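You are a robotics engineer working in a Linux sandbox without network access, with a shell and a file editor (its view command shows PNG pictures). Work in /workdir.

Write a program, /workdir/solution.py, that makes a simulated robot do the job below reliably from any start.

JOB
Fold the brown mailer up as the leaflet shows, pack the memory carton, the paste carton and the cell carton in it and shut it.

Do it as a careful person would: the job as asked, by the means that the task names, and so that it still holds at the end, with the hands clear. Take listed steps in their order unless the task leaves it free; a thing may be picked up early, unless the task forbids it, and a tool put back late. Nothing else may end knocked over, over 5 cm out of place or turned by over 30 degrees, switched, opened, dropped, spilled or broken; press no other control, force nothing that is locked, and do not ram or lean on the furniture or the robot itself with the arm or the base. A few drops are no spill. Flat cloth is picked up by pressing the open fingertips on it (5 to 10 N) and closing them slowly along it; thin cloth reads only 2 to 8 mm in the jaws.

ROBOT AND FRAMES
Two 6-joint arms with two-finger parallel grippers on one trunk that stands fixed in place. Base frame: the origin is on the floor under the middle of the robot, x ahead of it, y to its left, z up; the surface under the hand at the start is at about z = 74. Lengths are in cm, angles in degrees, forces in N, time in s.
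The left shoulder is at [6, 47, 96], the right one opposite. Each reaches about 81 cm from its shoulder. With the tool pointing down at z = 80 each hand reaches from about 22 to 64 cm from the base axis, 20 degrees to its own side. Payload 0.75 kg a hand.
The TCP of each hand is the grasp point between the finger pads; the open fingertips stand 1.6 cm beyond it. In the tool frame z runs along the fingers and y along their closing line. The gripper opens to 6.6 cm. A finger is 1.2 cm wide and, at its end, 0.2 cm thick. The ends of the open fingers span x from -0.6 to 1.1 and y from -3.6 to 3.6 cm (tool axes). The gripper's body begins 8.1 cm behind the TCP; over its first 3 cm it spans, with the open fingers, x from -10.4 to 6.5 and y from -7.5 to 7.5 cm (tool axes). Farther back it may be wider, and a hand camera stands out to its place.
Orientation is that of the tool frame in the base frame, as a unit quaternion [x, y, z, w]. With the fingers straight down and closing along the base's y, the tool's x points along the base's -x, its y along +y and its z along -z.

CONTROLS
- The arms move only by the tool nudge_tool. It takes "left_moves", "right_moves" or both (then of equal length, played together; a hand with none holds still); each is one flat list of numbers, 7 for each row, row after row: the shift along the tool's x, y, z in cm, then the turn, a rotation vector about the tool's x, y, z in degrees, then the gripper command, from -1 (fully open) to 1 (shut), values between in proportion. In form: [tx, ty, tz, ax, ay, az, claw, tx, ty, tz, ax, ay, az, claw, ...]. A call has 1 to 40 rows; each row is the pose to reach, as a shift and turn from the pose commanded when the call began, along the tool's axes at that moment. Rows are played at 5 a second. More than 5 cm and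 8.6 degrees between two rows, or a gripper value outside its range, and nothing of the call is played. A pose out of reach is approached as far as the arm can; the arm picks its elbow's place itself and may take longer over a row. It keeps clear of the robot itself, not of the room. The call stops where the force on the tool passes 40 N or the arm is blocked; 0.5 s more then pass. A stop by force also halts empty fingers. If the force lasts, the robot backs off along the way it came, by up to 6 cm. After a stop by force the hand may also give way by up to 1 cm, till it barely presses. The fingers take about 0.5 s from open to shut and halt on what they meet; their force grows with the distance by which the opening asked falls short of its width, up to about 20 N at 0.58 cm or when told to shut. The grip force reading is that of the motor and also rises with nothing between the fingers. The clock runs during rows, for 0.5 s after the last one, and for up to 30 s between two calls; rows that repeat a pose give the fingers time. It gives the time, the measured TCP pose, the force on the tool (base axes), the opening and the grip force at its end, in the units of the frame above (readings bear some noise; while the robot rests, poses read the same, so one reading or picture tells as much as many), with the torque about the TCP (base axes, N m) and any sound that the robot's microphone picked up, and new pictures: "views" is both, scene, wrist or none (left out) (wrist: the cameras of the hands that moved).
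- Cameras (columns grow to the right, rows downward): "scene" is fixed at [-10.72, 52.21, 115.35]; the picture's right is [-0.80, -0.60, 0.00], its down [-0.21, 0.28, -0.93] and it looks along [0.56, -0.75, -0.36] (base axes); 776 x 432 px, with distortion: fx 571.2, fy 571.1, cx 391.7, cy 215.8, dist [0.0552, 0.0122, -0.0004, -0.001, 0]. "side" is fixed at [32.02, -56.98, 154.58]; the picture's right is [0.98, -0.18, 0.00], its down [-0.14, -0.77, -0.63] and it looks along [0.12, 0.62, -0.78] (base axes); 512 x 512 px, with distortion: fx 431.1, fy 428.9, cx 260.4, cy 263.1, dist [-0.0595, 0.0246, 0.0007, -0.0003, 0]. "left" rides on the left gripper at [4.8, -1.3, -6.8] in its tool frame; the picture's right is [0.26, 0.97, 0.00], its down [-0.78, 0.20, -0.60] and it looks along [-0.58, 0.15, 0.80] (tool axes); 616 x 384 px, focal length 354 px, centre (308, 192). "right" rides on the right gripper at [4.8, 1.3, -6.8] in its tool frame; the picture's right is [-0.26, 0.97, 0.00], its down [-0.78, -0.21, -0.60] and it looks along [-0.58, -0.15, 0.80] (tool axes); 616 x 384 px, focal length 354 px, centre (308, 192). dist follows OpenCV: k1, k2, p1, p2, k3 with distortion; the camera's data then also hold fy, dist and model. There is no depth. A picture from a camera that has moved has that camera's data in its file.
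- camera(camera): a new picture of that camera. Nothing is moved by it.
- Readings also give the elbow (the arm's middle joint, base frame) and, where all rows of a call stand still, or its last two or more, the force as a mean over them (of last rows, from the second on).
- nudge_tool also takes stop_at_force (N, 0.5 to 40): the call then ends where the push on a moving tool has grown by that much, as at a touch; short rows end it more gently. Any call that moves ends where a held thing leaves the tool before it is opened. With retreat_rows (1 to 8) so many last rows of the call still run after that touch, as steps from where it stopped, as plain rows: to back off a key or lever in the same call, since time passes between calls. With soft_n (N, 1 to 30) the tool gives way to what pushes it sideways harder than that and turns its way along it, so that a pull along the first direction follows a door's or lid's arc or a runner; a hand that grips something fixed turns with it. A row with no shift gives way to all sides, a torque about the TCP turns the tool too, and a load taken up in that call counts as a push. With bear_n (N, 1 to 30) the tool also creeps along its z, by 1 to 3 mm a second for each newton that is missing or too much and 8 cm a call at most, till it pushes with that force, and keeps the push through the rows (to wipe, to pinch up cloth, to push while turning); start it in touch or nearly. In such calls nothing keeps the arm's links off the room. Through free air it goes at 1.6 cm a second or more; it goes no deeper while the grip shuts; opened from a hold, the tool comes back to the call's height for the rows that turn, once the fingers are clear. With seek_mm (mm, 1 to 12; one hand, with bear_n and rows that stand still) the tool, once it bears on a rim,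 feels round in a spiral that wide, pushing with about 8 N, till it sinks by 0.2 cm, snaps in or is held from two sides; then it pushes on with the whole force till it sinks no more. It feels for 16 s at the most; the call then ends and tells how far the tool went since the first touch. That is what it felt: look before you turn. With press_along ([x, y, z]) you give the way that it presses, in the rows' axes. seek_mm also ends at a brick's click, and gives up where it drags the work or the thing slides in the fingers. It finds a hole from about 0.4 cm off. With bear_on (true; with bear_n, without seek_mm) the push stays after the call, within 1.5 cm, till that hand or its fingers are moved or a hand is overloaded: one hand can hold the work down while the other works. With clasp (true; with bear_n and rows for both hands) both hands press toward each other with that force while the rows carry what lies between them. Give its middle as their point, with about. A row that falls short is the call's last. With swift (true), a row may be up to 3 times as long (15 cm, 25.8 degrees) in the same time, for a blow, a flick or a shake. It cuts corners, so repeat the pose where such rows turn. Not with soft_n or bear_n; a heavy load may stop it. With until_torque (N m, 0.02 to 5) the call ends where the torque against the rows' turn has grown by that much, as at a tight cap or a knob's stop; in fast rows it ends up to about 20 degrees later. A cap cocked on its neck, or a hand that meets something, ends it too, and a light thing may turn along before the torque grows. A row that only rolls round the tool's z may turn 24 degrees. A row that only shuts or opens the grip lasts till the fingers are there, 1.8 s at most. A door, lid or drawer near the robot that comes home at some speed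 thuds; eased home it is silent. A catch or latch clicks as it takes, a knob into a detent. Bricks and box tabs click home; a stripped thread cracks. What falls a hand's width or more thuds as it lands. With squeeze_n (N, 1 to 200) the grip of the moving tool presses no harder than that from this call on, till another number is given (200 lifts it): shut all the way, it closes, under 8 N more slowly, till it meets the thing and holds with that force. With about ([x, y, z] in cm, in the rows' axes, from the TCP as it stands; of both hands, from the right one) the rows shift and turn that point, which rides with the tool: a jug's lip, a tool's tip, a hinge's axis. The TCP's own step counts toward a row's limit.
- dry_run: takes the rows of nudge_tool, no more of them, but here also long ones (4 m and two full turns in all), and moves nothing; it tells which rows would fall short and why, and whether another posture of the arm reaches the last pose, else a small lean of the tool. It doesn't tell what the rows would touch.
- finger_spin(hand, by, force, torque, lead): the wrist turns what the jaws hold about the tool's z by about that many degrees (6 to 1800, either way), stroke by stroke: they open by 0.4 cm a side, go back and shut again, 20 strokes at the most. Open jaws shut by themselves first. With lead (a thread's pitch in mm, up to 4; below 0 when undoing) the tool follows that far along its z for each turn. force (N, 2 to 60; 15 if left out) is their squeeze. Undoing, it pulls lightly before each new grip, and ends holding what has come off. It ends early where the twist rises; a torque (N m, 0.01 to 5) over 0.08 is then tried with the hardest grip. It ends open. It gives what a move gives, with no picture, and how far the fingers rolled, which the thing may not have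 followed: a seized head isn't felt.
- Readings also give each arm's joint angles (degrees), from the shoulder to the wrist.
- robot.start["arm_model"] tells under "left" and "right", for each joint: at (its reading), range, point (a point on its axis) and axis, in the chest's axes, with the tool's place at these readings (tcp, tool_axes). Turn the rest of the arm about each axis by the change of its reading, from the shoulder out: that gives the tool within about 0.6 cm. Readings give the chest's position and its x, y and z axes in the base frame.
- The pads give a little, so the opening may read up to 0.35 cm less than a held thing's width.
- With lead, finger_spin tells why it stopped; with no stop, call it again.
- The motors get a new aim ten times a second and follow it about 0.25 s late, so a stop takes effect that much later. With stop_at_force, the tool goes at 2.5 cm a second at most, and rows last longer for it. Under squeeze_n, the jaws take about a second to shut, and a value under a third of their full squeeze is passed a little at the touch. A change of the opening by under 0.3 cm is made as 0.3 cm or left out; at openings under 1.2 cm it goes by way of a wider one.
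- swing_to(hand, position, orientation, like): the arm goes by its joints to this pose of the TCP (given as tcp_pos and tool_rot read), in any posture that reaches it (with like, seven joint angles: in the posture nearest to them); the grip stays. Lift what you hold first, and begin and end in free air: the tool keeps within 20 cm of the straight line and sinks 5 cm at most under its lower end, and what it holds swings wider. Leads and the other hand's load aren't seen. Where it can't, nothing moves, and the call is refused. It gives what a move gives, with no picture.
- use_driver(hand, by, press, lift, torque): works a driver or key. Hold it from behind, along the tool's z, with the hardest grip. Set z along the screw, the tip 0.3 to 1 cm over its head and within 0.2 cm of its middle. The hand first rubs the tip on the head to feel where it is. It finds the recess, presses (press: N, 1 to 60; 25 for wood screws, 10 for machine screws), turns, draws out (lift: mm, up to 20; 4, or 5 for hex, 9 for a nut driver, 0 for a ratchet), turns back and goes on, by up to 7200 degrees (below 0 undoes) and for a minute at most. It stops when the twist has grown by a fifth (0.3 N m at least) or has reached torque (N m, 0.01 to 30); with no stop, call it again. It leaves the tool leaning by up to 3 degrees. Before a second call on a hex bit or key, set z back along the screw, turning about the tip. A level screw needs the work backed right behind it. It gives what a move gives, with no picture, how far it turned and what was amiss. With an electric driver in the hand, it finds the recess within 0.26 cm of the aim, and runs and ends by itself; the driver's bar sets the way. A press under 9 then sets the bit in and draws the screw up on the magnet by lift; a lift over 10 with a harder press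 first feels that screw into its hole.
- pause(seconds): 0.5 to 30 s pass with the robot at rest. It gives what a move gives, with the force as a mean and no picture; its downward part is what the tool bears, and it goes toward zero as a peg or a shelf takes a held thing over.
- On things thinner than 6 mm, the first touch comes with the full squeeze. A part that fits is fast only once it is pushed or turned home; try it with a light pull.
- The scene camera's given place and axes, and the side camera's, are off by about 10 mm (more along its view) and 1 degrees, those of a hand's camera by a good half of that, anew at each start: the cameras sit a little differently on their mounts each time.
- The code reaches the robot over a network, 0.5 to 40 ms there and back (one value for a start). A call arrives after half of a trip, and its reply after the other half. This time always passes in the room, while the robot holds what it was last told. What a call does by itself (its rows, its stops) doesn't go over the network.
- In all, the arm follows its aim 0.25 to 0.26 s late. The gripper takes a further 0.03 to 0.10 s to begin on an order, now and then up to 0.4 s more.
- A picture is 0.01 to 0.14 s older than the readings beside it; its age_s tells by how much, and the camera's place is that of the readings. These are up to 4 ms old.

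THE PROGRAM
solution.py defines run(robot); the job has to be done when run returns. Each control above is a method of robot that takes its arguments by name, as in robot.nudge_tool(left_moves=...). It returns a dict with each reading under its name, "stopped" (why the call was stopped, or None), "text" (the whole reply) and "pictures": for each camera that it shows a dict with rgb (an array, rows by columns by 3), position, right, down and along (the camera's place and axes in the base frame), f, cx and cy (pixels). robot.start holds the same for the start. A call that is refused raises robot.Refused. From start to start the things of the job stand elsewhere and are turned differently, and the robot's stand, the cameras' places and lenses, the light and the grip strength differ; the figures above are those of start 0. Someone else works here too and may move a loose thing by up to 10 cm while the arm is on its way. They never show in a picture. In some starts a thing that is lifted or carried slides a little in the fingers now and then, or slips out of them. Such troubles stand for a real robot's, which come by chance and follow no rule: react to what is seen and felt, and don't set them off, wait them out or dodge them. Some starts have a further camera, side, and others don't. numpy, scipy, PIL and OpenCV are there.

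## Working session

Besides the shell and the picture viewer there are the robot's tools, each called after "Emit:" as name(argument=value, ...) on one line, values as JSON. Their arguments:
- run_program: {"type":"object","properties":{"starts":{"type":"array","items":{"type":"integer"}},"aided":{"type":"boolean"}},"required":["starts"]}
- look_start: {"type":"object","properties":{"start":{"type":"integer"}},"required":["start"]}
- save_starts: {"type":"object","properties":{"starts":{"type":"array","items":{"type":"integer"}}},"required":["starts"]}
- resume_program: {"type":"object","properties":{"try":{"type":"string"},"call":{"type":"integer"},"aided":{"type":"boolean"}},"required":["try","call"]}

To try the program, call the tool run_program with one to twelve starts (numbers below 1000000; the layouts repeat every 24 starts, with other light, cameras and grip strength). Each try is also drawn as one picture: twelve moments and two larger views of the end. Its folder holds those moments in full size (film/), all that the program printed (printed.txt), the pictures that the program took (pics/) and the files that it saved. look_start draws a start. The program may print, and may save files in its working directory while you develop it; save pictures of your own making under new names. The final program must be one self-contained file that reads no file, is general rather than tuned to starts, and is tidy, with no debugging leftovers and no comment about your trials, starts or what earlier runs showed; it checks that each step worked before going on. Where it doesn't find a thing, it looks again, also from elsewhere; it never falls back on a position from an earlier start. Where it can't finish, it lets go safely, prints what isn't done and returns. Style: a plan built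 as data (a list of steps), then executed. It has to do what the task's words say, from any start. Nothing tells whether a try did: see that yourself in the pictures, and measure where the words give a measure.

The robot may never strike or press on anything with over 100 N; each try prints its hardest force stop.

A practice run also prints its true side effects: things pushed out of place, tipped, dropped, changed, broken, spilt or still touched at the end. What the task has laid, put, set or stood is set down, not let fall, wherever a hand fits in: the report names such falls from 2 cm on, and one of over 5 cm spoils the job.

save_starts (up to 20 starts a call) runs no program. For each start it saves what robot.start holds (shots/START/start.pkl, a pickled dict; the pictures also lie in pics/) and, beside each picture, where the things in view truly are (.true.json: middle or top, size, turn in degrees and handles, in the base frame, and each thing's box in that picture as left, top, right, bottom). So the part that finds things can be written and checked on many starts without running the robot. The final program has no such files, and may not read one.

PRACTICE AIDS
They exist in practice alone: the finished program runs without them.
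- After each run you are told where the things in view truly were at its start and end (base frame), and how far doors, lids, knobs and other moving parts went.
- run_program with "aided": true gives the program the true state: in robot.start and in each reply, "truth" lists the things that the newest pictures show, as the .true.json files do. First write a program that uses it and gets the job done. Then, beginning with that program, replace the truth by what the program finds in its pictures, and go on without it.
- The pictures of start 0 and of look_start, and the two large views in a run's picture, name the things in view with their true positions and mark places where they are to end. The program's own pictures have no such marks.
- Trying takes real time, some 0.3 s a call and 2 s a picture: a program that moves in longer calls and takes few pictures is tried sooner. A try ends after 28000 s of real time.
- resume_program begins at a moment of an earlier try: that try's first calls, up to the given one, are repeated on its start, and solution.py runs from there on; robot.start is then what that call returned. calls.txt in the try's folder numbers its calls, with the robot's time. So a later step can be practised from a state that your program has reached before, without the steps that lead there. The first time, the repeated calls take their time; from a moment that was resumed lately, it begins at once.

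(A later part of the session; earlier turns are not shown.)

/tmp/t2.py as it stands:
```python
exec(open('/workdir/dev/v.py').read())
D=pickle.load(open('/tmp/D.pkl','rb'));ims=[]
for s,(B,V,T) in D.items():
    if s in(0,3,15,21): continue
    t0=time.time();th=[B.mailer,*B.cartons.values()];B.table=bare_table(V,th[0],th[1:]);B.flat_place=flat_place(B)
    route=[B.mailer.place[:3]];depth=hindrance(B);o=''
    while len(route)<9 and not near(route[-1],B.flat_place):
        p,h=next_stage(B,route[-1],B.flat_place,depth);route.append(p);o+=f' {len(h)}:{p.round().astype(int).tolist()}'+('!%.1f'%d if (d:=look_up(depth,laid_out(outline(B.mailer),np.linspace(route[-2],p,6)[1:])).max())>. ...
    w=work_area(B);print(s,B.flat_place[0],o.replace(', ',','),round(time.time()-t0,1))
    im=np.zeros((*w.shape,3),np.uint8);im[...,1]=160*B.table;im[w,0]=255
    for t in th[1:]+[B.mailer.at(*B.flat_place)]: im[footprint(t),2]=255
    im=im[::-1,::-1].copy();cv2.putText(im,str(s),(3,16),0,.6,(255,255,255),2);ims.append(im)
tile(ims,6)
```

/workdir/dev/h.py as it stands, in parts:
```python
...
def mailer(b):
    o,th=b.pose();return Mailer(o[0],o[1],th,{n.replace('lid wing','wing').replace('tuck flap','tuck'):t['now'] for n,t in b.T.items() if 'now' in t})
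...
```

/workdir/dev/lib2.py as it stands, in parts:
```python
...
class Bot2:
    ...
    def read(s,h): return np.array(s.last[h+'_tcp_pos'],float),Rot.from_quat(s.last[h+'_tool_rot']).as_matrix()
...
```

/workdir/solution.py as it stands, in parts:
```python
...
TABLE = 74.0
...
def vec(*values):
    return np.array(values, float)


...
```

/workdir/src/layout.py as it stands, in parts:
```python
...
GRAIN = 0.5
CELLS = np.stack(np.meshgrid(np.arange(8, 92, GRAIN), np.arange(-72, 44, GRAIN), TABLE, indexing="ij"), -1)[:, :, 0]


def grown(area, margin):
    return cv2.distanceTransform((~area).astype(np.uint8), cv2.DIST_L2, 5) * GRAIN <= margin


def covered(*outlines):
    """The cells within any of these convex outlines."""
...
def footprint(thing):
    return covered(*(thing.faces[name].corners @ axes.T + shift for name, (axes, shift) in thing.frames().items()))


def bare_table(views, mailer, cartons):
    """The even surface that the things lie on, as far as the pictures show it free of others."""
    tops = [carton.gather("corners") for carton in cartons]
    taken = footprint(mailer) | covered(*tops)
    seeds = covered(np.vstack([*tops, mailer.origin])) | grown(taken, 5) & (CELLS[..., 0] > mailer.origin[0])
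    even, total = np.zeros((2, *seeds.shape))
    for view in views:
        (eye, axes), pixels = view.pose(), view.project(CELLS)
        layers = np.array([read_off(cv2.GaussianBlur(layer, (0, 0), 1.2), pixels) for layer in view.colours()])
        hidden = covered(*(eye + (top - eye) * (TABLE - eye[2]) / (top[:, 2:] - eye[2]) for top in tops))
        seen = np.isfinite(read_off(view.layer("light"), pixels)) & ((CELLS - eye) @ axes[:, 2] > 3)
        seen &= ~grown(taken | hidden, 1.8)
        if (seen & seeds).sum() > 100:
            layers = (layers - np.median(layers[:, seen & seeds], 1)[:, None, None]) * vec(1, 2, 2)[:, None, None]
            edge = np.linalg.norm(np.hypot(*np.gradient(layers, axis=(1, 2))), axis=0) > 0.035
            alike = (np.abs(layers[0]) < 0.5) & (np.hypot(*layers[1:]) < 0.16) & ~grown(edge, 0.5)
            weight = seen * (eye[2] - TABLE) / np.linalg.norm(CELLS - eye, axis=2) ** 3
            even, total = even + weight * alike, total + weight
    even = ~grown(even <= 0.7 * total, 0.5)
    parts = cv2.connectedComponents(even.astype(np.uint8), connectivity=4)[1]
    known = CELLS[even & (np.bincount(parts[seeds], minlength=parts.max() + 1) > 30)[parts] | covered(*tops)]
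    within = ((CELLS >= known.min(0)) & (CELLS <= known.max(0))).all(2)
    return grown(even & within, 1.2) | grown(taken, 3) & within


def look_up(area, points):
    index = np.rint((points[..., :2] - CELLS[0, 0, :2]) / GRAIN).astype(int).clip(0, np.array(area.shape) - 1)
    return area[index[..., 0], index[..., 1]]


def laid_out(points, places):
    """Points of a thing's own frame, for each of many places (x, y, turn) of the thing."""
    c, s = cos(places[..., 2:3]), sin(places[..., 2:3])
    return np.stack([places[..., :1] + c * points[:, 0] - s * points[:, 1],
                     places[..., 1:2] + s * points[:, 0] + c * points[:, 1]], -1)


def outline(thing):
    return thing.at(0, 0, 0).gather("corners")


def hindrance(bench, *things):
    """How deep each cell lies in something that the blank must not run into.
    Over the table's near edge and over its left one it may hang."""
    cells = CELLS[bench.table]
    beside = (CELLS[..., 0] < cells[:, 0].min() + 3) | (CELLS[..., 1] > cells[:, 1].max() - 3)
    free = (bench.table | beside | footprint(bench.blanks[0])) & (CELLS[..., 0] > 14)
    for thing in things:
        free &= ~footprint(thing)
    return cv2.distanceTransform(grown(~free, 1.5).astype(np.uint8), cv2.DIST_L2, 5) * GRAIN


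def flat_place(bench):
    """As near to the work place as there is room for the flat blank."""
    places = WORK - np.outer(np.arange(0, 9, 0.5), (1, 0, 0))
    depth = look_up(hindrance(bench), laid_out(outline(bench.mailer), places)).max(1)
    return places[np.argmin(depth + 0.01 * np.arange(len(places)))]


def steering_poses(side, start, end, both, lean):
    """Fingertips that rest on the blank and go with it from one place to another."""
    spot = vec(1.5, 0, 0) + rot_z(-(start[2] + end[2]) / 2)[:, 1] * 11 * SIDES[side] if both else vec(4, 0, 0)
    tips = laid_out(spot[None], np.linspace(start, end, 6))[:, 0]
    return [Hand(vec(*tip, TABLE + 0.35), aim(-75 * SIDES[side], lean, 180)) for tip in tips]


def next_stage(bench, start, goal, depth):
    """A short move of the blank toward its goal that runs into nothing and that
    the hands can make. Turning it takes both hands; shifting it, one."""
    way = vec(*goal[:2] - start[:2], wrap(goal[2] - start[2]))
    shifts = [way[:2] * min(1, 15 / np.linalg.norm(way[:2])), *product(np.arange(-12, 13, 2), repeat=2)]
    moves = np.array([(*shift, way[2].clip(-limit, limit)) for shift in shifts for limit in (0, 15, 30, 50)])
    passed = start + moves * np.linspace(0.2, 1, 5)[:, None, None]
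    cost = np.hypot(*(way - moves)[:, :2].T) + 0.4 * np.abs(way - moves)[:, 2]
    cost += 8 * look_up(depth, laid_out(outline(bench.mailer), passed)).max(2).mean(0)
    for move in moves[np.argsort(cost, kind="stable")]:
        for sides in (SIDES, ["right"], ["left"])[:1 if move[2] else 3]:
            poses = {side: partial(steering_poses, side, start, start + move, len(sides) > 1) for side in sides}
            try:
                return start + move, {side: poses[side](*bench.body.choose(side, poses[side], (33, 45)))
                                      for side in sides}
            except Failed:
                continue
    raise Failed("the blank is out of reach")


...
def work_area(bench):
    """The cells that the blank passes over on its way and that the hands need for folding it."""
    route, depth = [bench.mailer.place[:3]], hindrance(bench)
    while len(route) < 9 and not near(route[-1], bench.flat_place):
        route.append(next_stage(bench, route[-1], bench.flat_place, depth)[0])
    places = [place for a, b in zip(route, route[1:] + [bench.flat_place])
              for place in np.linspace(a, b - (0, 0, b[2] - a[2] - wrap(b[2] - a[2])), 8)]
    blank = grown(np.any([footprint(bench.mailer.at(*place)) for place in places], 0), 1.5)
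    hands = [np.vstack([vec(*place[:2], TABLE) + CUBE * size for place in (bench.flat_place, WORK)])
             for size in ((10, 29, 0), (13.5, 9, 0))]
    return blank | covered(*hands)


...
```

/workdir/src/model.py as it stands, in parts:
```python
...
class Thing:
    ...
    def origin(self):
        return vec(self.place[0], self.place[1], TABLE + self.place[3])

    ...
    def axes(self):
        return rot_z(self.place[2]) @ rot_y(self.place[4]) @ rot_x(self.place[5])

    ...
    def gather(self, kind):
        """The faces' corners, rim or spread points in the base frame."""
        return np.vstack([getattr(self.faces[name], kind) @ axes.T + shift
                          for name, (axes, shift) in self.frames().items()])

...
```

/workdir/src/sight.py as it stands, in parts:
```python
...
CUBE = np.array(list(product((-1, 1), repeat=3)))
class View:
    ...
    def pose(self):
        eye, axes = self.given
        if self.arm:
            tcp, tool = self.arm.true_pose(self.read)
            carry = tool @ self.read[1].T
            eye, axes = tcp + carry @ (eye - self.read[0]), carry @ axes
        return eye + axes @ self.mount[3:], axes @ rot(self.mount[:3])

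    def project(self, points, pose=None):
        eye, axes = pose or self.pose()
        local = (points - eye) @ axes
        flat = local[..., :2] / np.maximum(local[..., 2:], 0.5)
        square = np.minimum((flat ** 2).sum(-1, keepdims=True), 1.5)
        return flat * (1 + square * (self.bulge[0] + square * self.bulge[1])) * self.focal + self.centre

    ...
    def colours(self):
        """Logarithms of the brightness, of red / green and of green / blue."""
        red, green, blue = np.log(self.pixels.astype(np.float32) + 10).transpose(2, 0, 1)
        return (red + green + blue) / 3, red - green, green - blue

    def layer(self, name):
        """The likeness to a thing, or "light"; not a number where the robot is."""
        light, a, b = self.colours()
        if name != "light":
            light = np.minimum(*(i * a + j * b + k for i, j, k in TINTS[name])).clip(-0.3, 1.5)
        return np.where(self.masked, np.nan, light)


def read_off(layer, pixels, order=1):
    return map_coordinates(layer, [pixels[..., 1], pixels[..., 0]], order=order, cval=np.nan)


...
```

View /tmp/m.png

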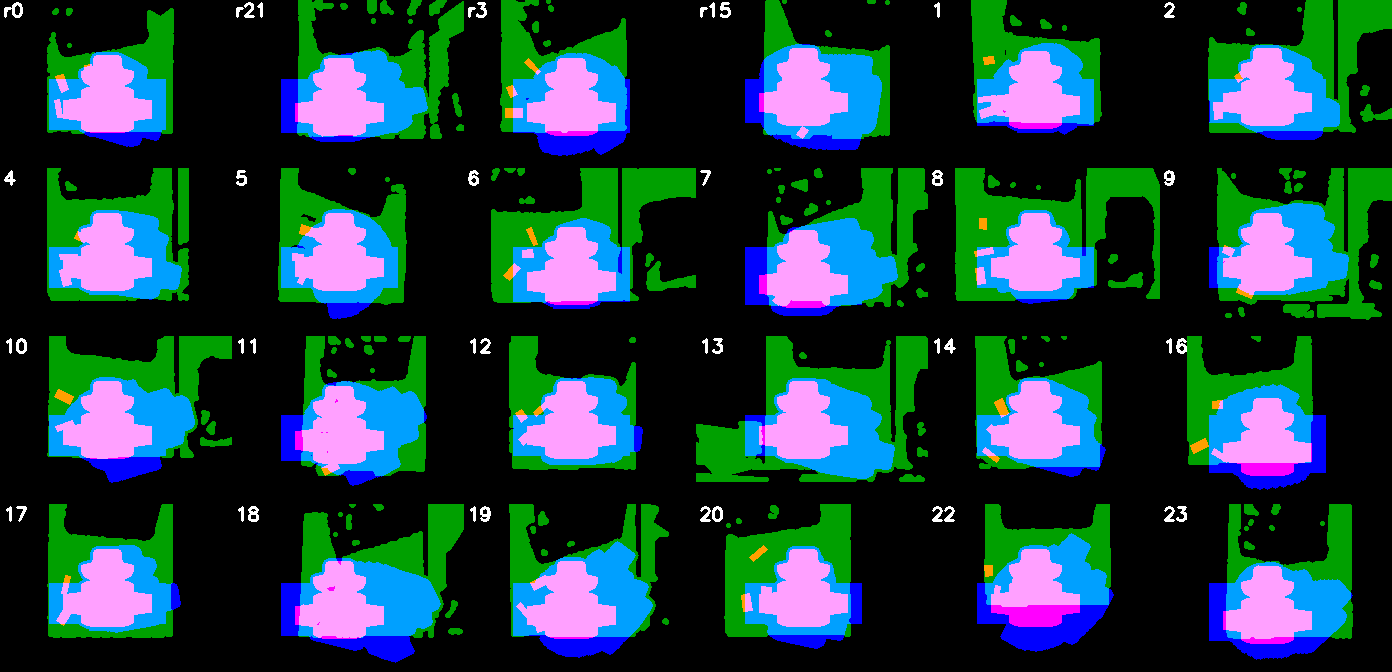

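```bash
cd /workdir && python3 - <<'E'
s=open('/workdir/src/layout.py').read()
i=s.index('def bare_table(');j=s.index('def look_up(')
s=s[:i]+'''def even_cells(views, seeds, taken, tops):
    """Where most pictures show the colour that they have at the seeds, and no edge."""
    even, total = np.zeros((2, *seeds.shape))
    for view in views:
        (eye, axes), pixels = view.pose(), view.project(CELLS)
        layers = np.array([read_off(cv2.GaussianBlur(layer, (0, 0), 1.2), pixels) for layer in view.colours()])
        hidden = covered(*(eye + (top - eye) * (TABLE - eye[2]) / (top[:, 2:] - eye[2]) for top in tops))
        seen = np.isfinite(read_off(view.layer("light"), pixels)) & ((CELLS - eye) @ axes[:, 2] > 3)
        seen &= ~grown(taken | hidden, 1.8)
        if (seen & seeds).sum() > 60:
            layers = (layers - np.median(layers[:, seen & seeds], 1)[:, None, None]) * vec(1, 2, 2)[:, None, None]
            edge = np.linalg.norm(np.hypot(*np.gradient(layers, axis=(1, 2))), axis=0) > 0.035
            alike = (np.abs(layers[0]) < 0.5) & (np.hypot(*layers[1:]) < 0.16) & ~grown(edge, 0.5)
            weight = seen * (eye[2] - TABLE) / np.linalg.norm(CELLS - eye, axis=2) ** 3
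            even, total = even + weight * alike, total + weight
    return ~grown(even <= 0.7 * total, 0.5)


def joined(area, seeds):
    """The pieces of an area that hold some of the seeds."""
    pieces = cv2.connectedComponents(area.astype(np.uint8), connectivity=4)[1]
    return area & (np.bincount(pieces[seeds], minlength=pieces.max() + 1) > 12)[pieces]


def bare_tables(views, mailer, cartons):
    """The free top of the table that the things lie on, and that of the table next to it."""
    tops = [carton.gather("corners") for carton in cartons]
    taken, x, y = footprint(mailer) | covered(*tops), CELLS[..., 0], CELLS[..., 1]
    among = covered(np.vstack([*tops, mailer.origin]))
    seeds = grown(among, 2) | grown(taken, 5) & (x > mailer.origin[0]) & (y > mailer.origin[1] - 10)
    even = even_cells(views, seeds, taken, tops)
    known = CELLS[joined(even, seeds) | among]
    low, high = known.min(0) - 1, known.max(0) + 1
    within = ((CELLS >= low) & (CELLS <= high)).all(2)
    table = (grown(joined(even, grown(taken, 5)), 1.2) | grown(taken, 3)) & within
    seeds = (np.abs(y - low[1] + 3.5) < 1.2) & (x > low[0] + 8)
    beside = joined(even_cells(views, seeds, taken, tops), seeds) & (x > low[0] + 2) & (y < low[1])
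    return table, ~grown(~grown(table | grown(beside, 1.2), 2.5), 2.5)


'''+s[j:]
i=s.index('def hindrance(');j=s.index('def steering_poses(')
s=s[:i]+'''def hindrance(bench, *things):
    """How deep each cell lies in something that the blank must not run into.
    Over the table's near edge and over its left one it may hang."""
    cells = CELLS[bench.table]
    beside = (CELLS[..., 0] < cells[:, 0].min() + 4) | (CELLS[..., 1] > cells[:, 1].max() - 4)
    free = (bench.tables | beside | grown(footprint(bench.blanks[0]), 1.5)) & (CELLS[..., 0] > 13)
    for thing in things:
        free &= ~footprint(thing)
    return cv2.distanceTransform(grown(~free, 1.2).astype(np.uint8), cv2.DIST_L2, 5) * GRAIN


def work_places(bench):
    """Where to start folding and where to go on once the lid stands: as near to
    the best place as there is room for the blank and the hands."""
    depth, sides = hindrance(bench), HANDS_ROOM[0] * CUBE
    places = WORK + np.array(list(product(np.arange(-8.5, 0.1, 0.5), range(-5, 4), [0])))
    cost = 0.05 * np.linalg.norm(places - WORK, axis=1) + 0.3 * look_up(depth, laid_out(sides, places)).max(1)
    cost += look_up(depth, laid_out(outline(bench.mailer), places)).max(1)
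    cost += (CELLS[bench.table][:, 0].min() + 9.5 - places[:, 0]).clip(0)
    flat = places[np.argmin(cost)]
    return flat, np.maximum(flat, WORK)


'''+s[j:]
s=s.replace('''def grown(area''','''# Half the size of the strips about the mailer's floor in which the hands come down low.
HANDS_ROOM = np.array([(10, 28, 0), (13.5, 9, 0)])


def grown(area''',1).replace('[:, :, 0]\n\n\n# Half','[:, :, 0]\n\n# Half')
s=s.replace('''    shifts = [way[:2] * min(1, 15 / np.linalg.norm(way[:2])),''','''    shifts = [way[:2] * 15 / max(15, np.linalg.norm(way[:2])),''')
s=s.replace('''    cost += 8 * look_up(depth, laid_out(outline(bench.mailer), passed)).max(2).mean(0)
''','''    corners = outline(bench.mailer)
    cost += 8 * (look_up(depth, laid_out(corners, passed)).max(2)
                 - look_up(depth, laid_out(corners, goal)).max() - 0.5).clip(0).mean(0)
''')
s=s.replace('''    hands = [np.vstack([vec(*place[:2], TABLE) + CUBE * size for place in (bench.flat_place, WORK)])
             for size in ((10, 29, 0), (13.5, 9, 0))]
    return blank | covered(*hands)
''','''    return blank | covered(*(np.vstack([place + CUBE * size for place in (bench.flat_place, bench.box_place)])
                             for size in HANDS_ROOM))
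''')
open('/workdir/src/layout.py','w').write(s)
E
sed -i 's/B.table=bare_table(V,th\[0\],th\[1:\]);B.flat_place=flat_place(B)/B.table,B.tables=bare_tables(V,th[0],th[1:]);B.flat_place,B.box_place=work_places(B)/; s/im\[...,1\]=160\*B.table;/im[...,1]=80*B.table+80*B.tables;/; s/B.flat_place\[0\]/B.flat_place[:2]/' /tmp/t2.py; python3 /tmp/t2.py
```

```text
r0 [ 37.5 -10. ]  2:[38,-10,0] 1.1
r21 [ 36.5 -11. ]  1:[37,-15,12]!1.0 2:[36,-11,0]!1.0 0.8
r3 [ 39. -12.]  2:[39,-12,263] 2:[39,-12,313] 2:[39,-12,360] 0.8
r15 [ 41. -10.]  1:[41,-20,81] 2:[41,-10,31] 2:[41,-10,0] 1.2
1 [ 42. -10.]  2:[42,-10,0] 0.3
2 [ 41. -10.]  2:[41,-10,0] 0.3
4 [ 42. -10.]  2:[42,-10,0] 0.3
5 [ 42. -10.]  2:[42,-10,-34] 2:[42,-10,0] 0.3
6 [41.5 -7. ]  2:[42,-7,0] 0.2
7 [ 34. -14.]  1:[35,-19,10] 2:[34,-14,0] 0.4
8 [ 38. -10.]  2:[38,-10,0] 0.3
9 [ 42. -10.]  1:[42,-12,-7] 2:[42,-10,0] 0.3
10 [ 42. -10.]  1:[42,-10,-74] 2:[42,-10,-24] 2:[42,-10,0] 0.8
11 [ 39. -10.]  1:[39,-11,-64] 2:[39,-10,-14] 2:[39,-10,0] 0.9
12 [ 42. -10.]  2:[42,-10,0] 0.3
13 [ 38. -10.]  1:[37,-17,-8] 2:[38,-10,0] 0.4
14 [ 42. -10.]  2:[42,-10,0] 0.3
16 [ 42. -10.]  2:[42,-10,289] 2:[42,-10,339] 2:[42,-10,360] 0.4
17 [ 42. -10.]  2:[42,-10,0] 0.3
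18 [ 39. -12.]  1:[38,-17,-64] 2:[39,-12,-14]!1.8 2:[37,-12,0]!1.8 2:[39,-12,0] 0.9
19 [ 37. -12.]  1:[39,-12,234] 2:[37,-12,284] 2:[37,-12,334] 2:[37,-12,360] 0.7
20 [ 42. -10.]  2:[42,-10,0] 0.3
22 [ 42. -10.]  1:[42,-9,240] 2:[42,-10,290] 2:[42,-10,340] 2:[42,-10,360] 0.9
23 [35. -9.]  1:[35,-17,43] 2:[35,-9,0]!0.7 0.7
```

View /tmp/m.png

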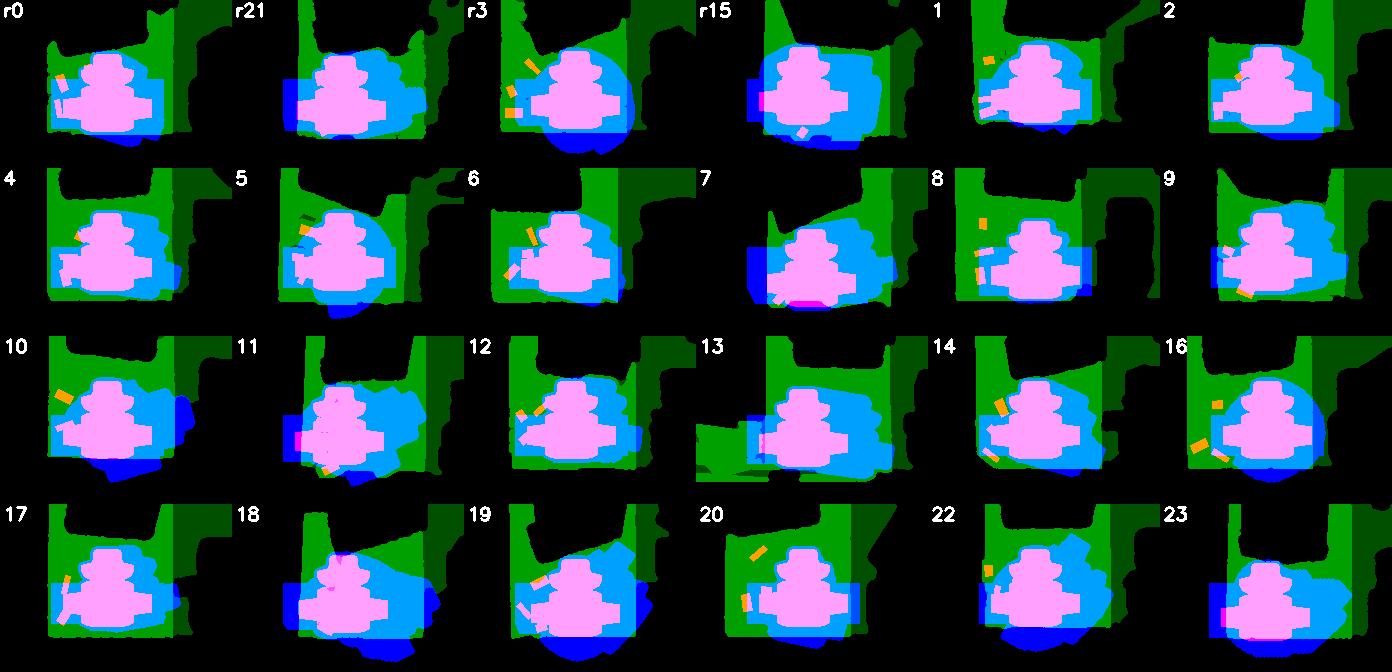

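```bash
cd /workdir; ls; ls src dev; wc -l src/*.py dev/ops.py
```

```text
dev
pics
runs
shots
solution.py
src
start0
dev:
cal.py
clear.py
core_old.py
exp_pinch.py
fake.py
fake2.py
finger.py
flat.py
h.py
keep.py
kin.py
lg.py
lib0.py
lib1.py
lib2.py
maps.py
model_old.py
mont.py
mounts.pkl
ops.py
ops_old.py
q.py
rec.py
v.py
x.sh

src:
bench.py
core.py
layout.py
model.py
sight.py
  117 src/bench.py
  425 src/core.py
  157 src/layout.py
  150 src/model.py
  273 src/sight.py
  357 dev/ops.py
 1479 total
```

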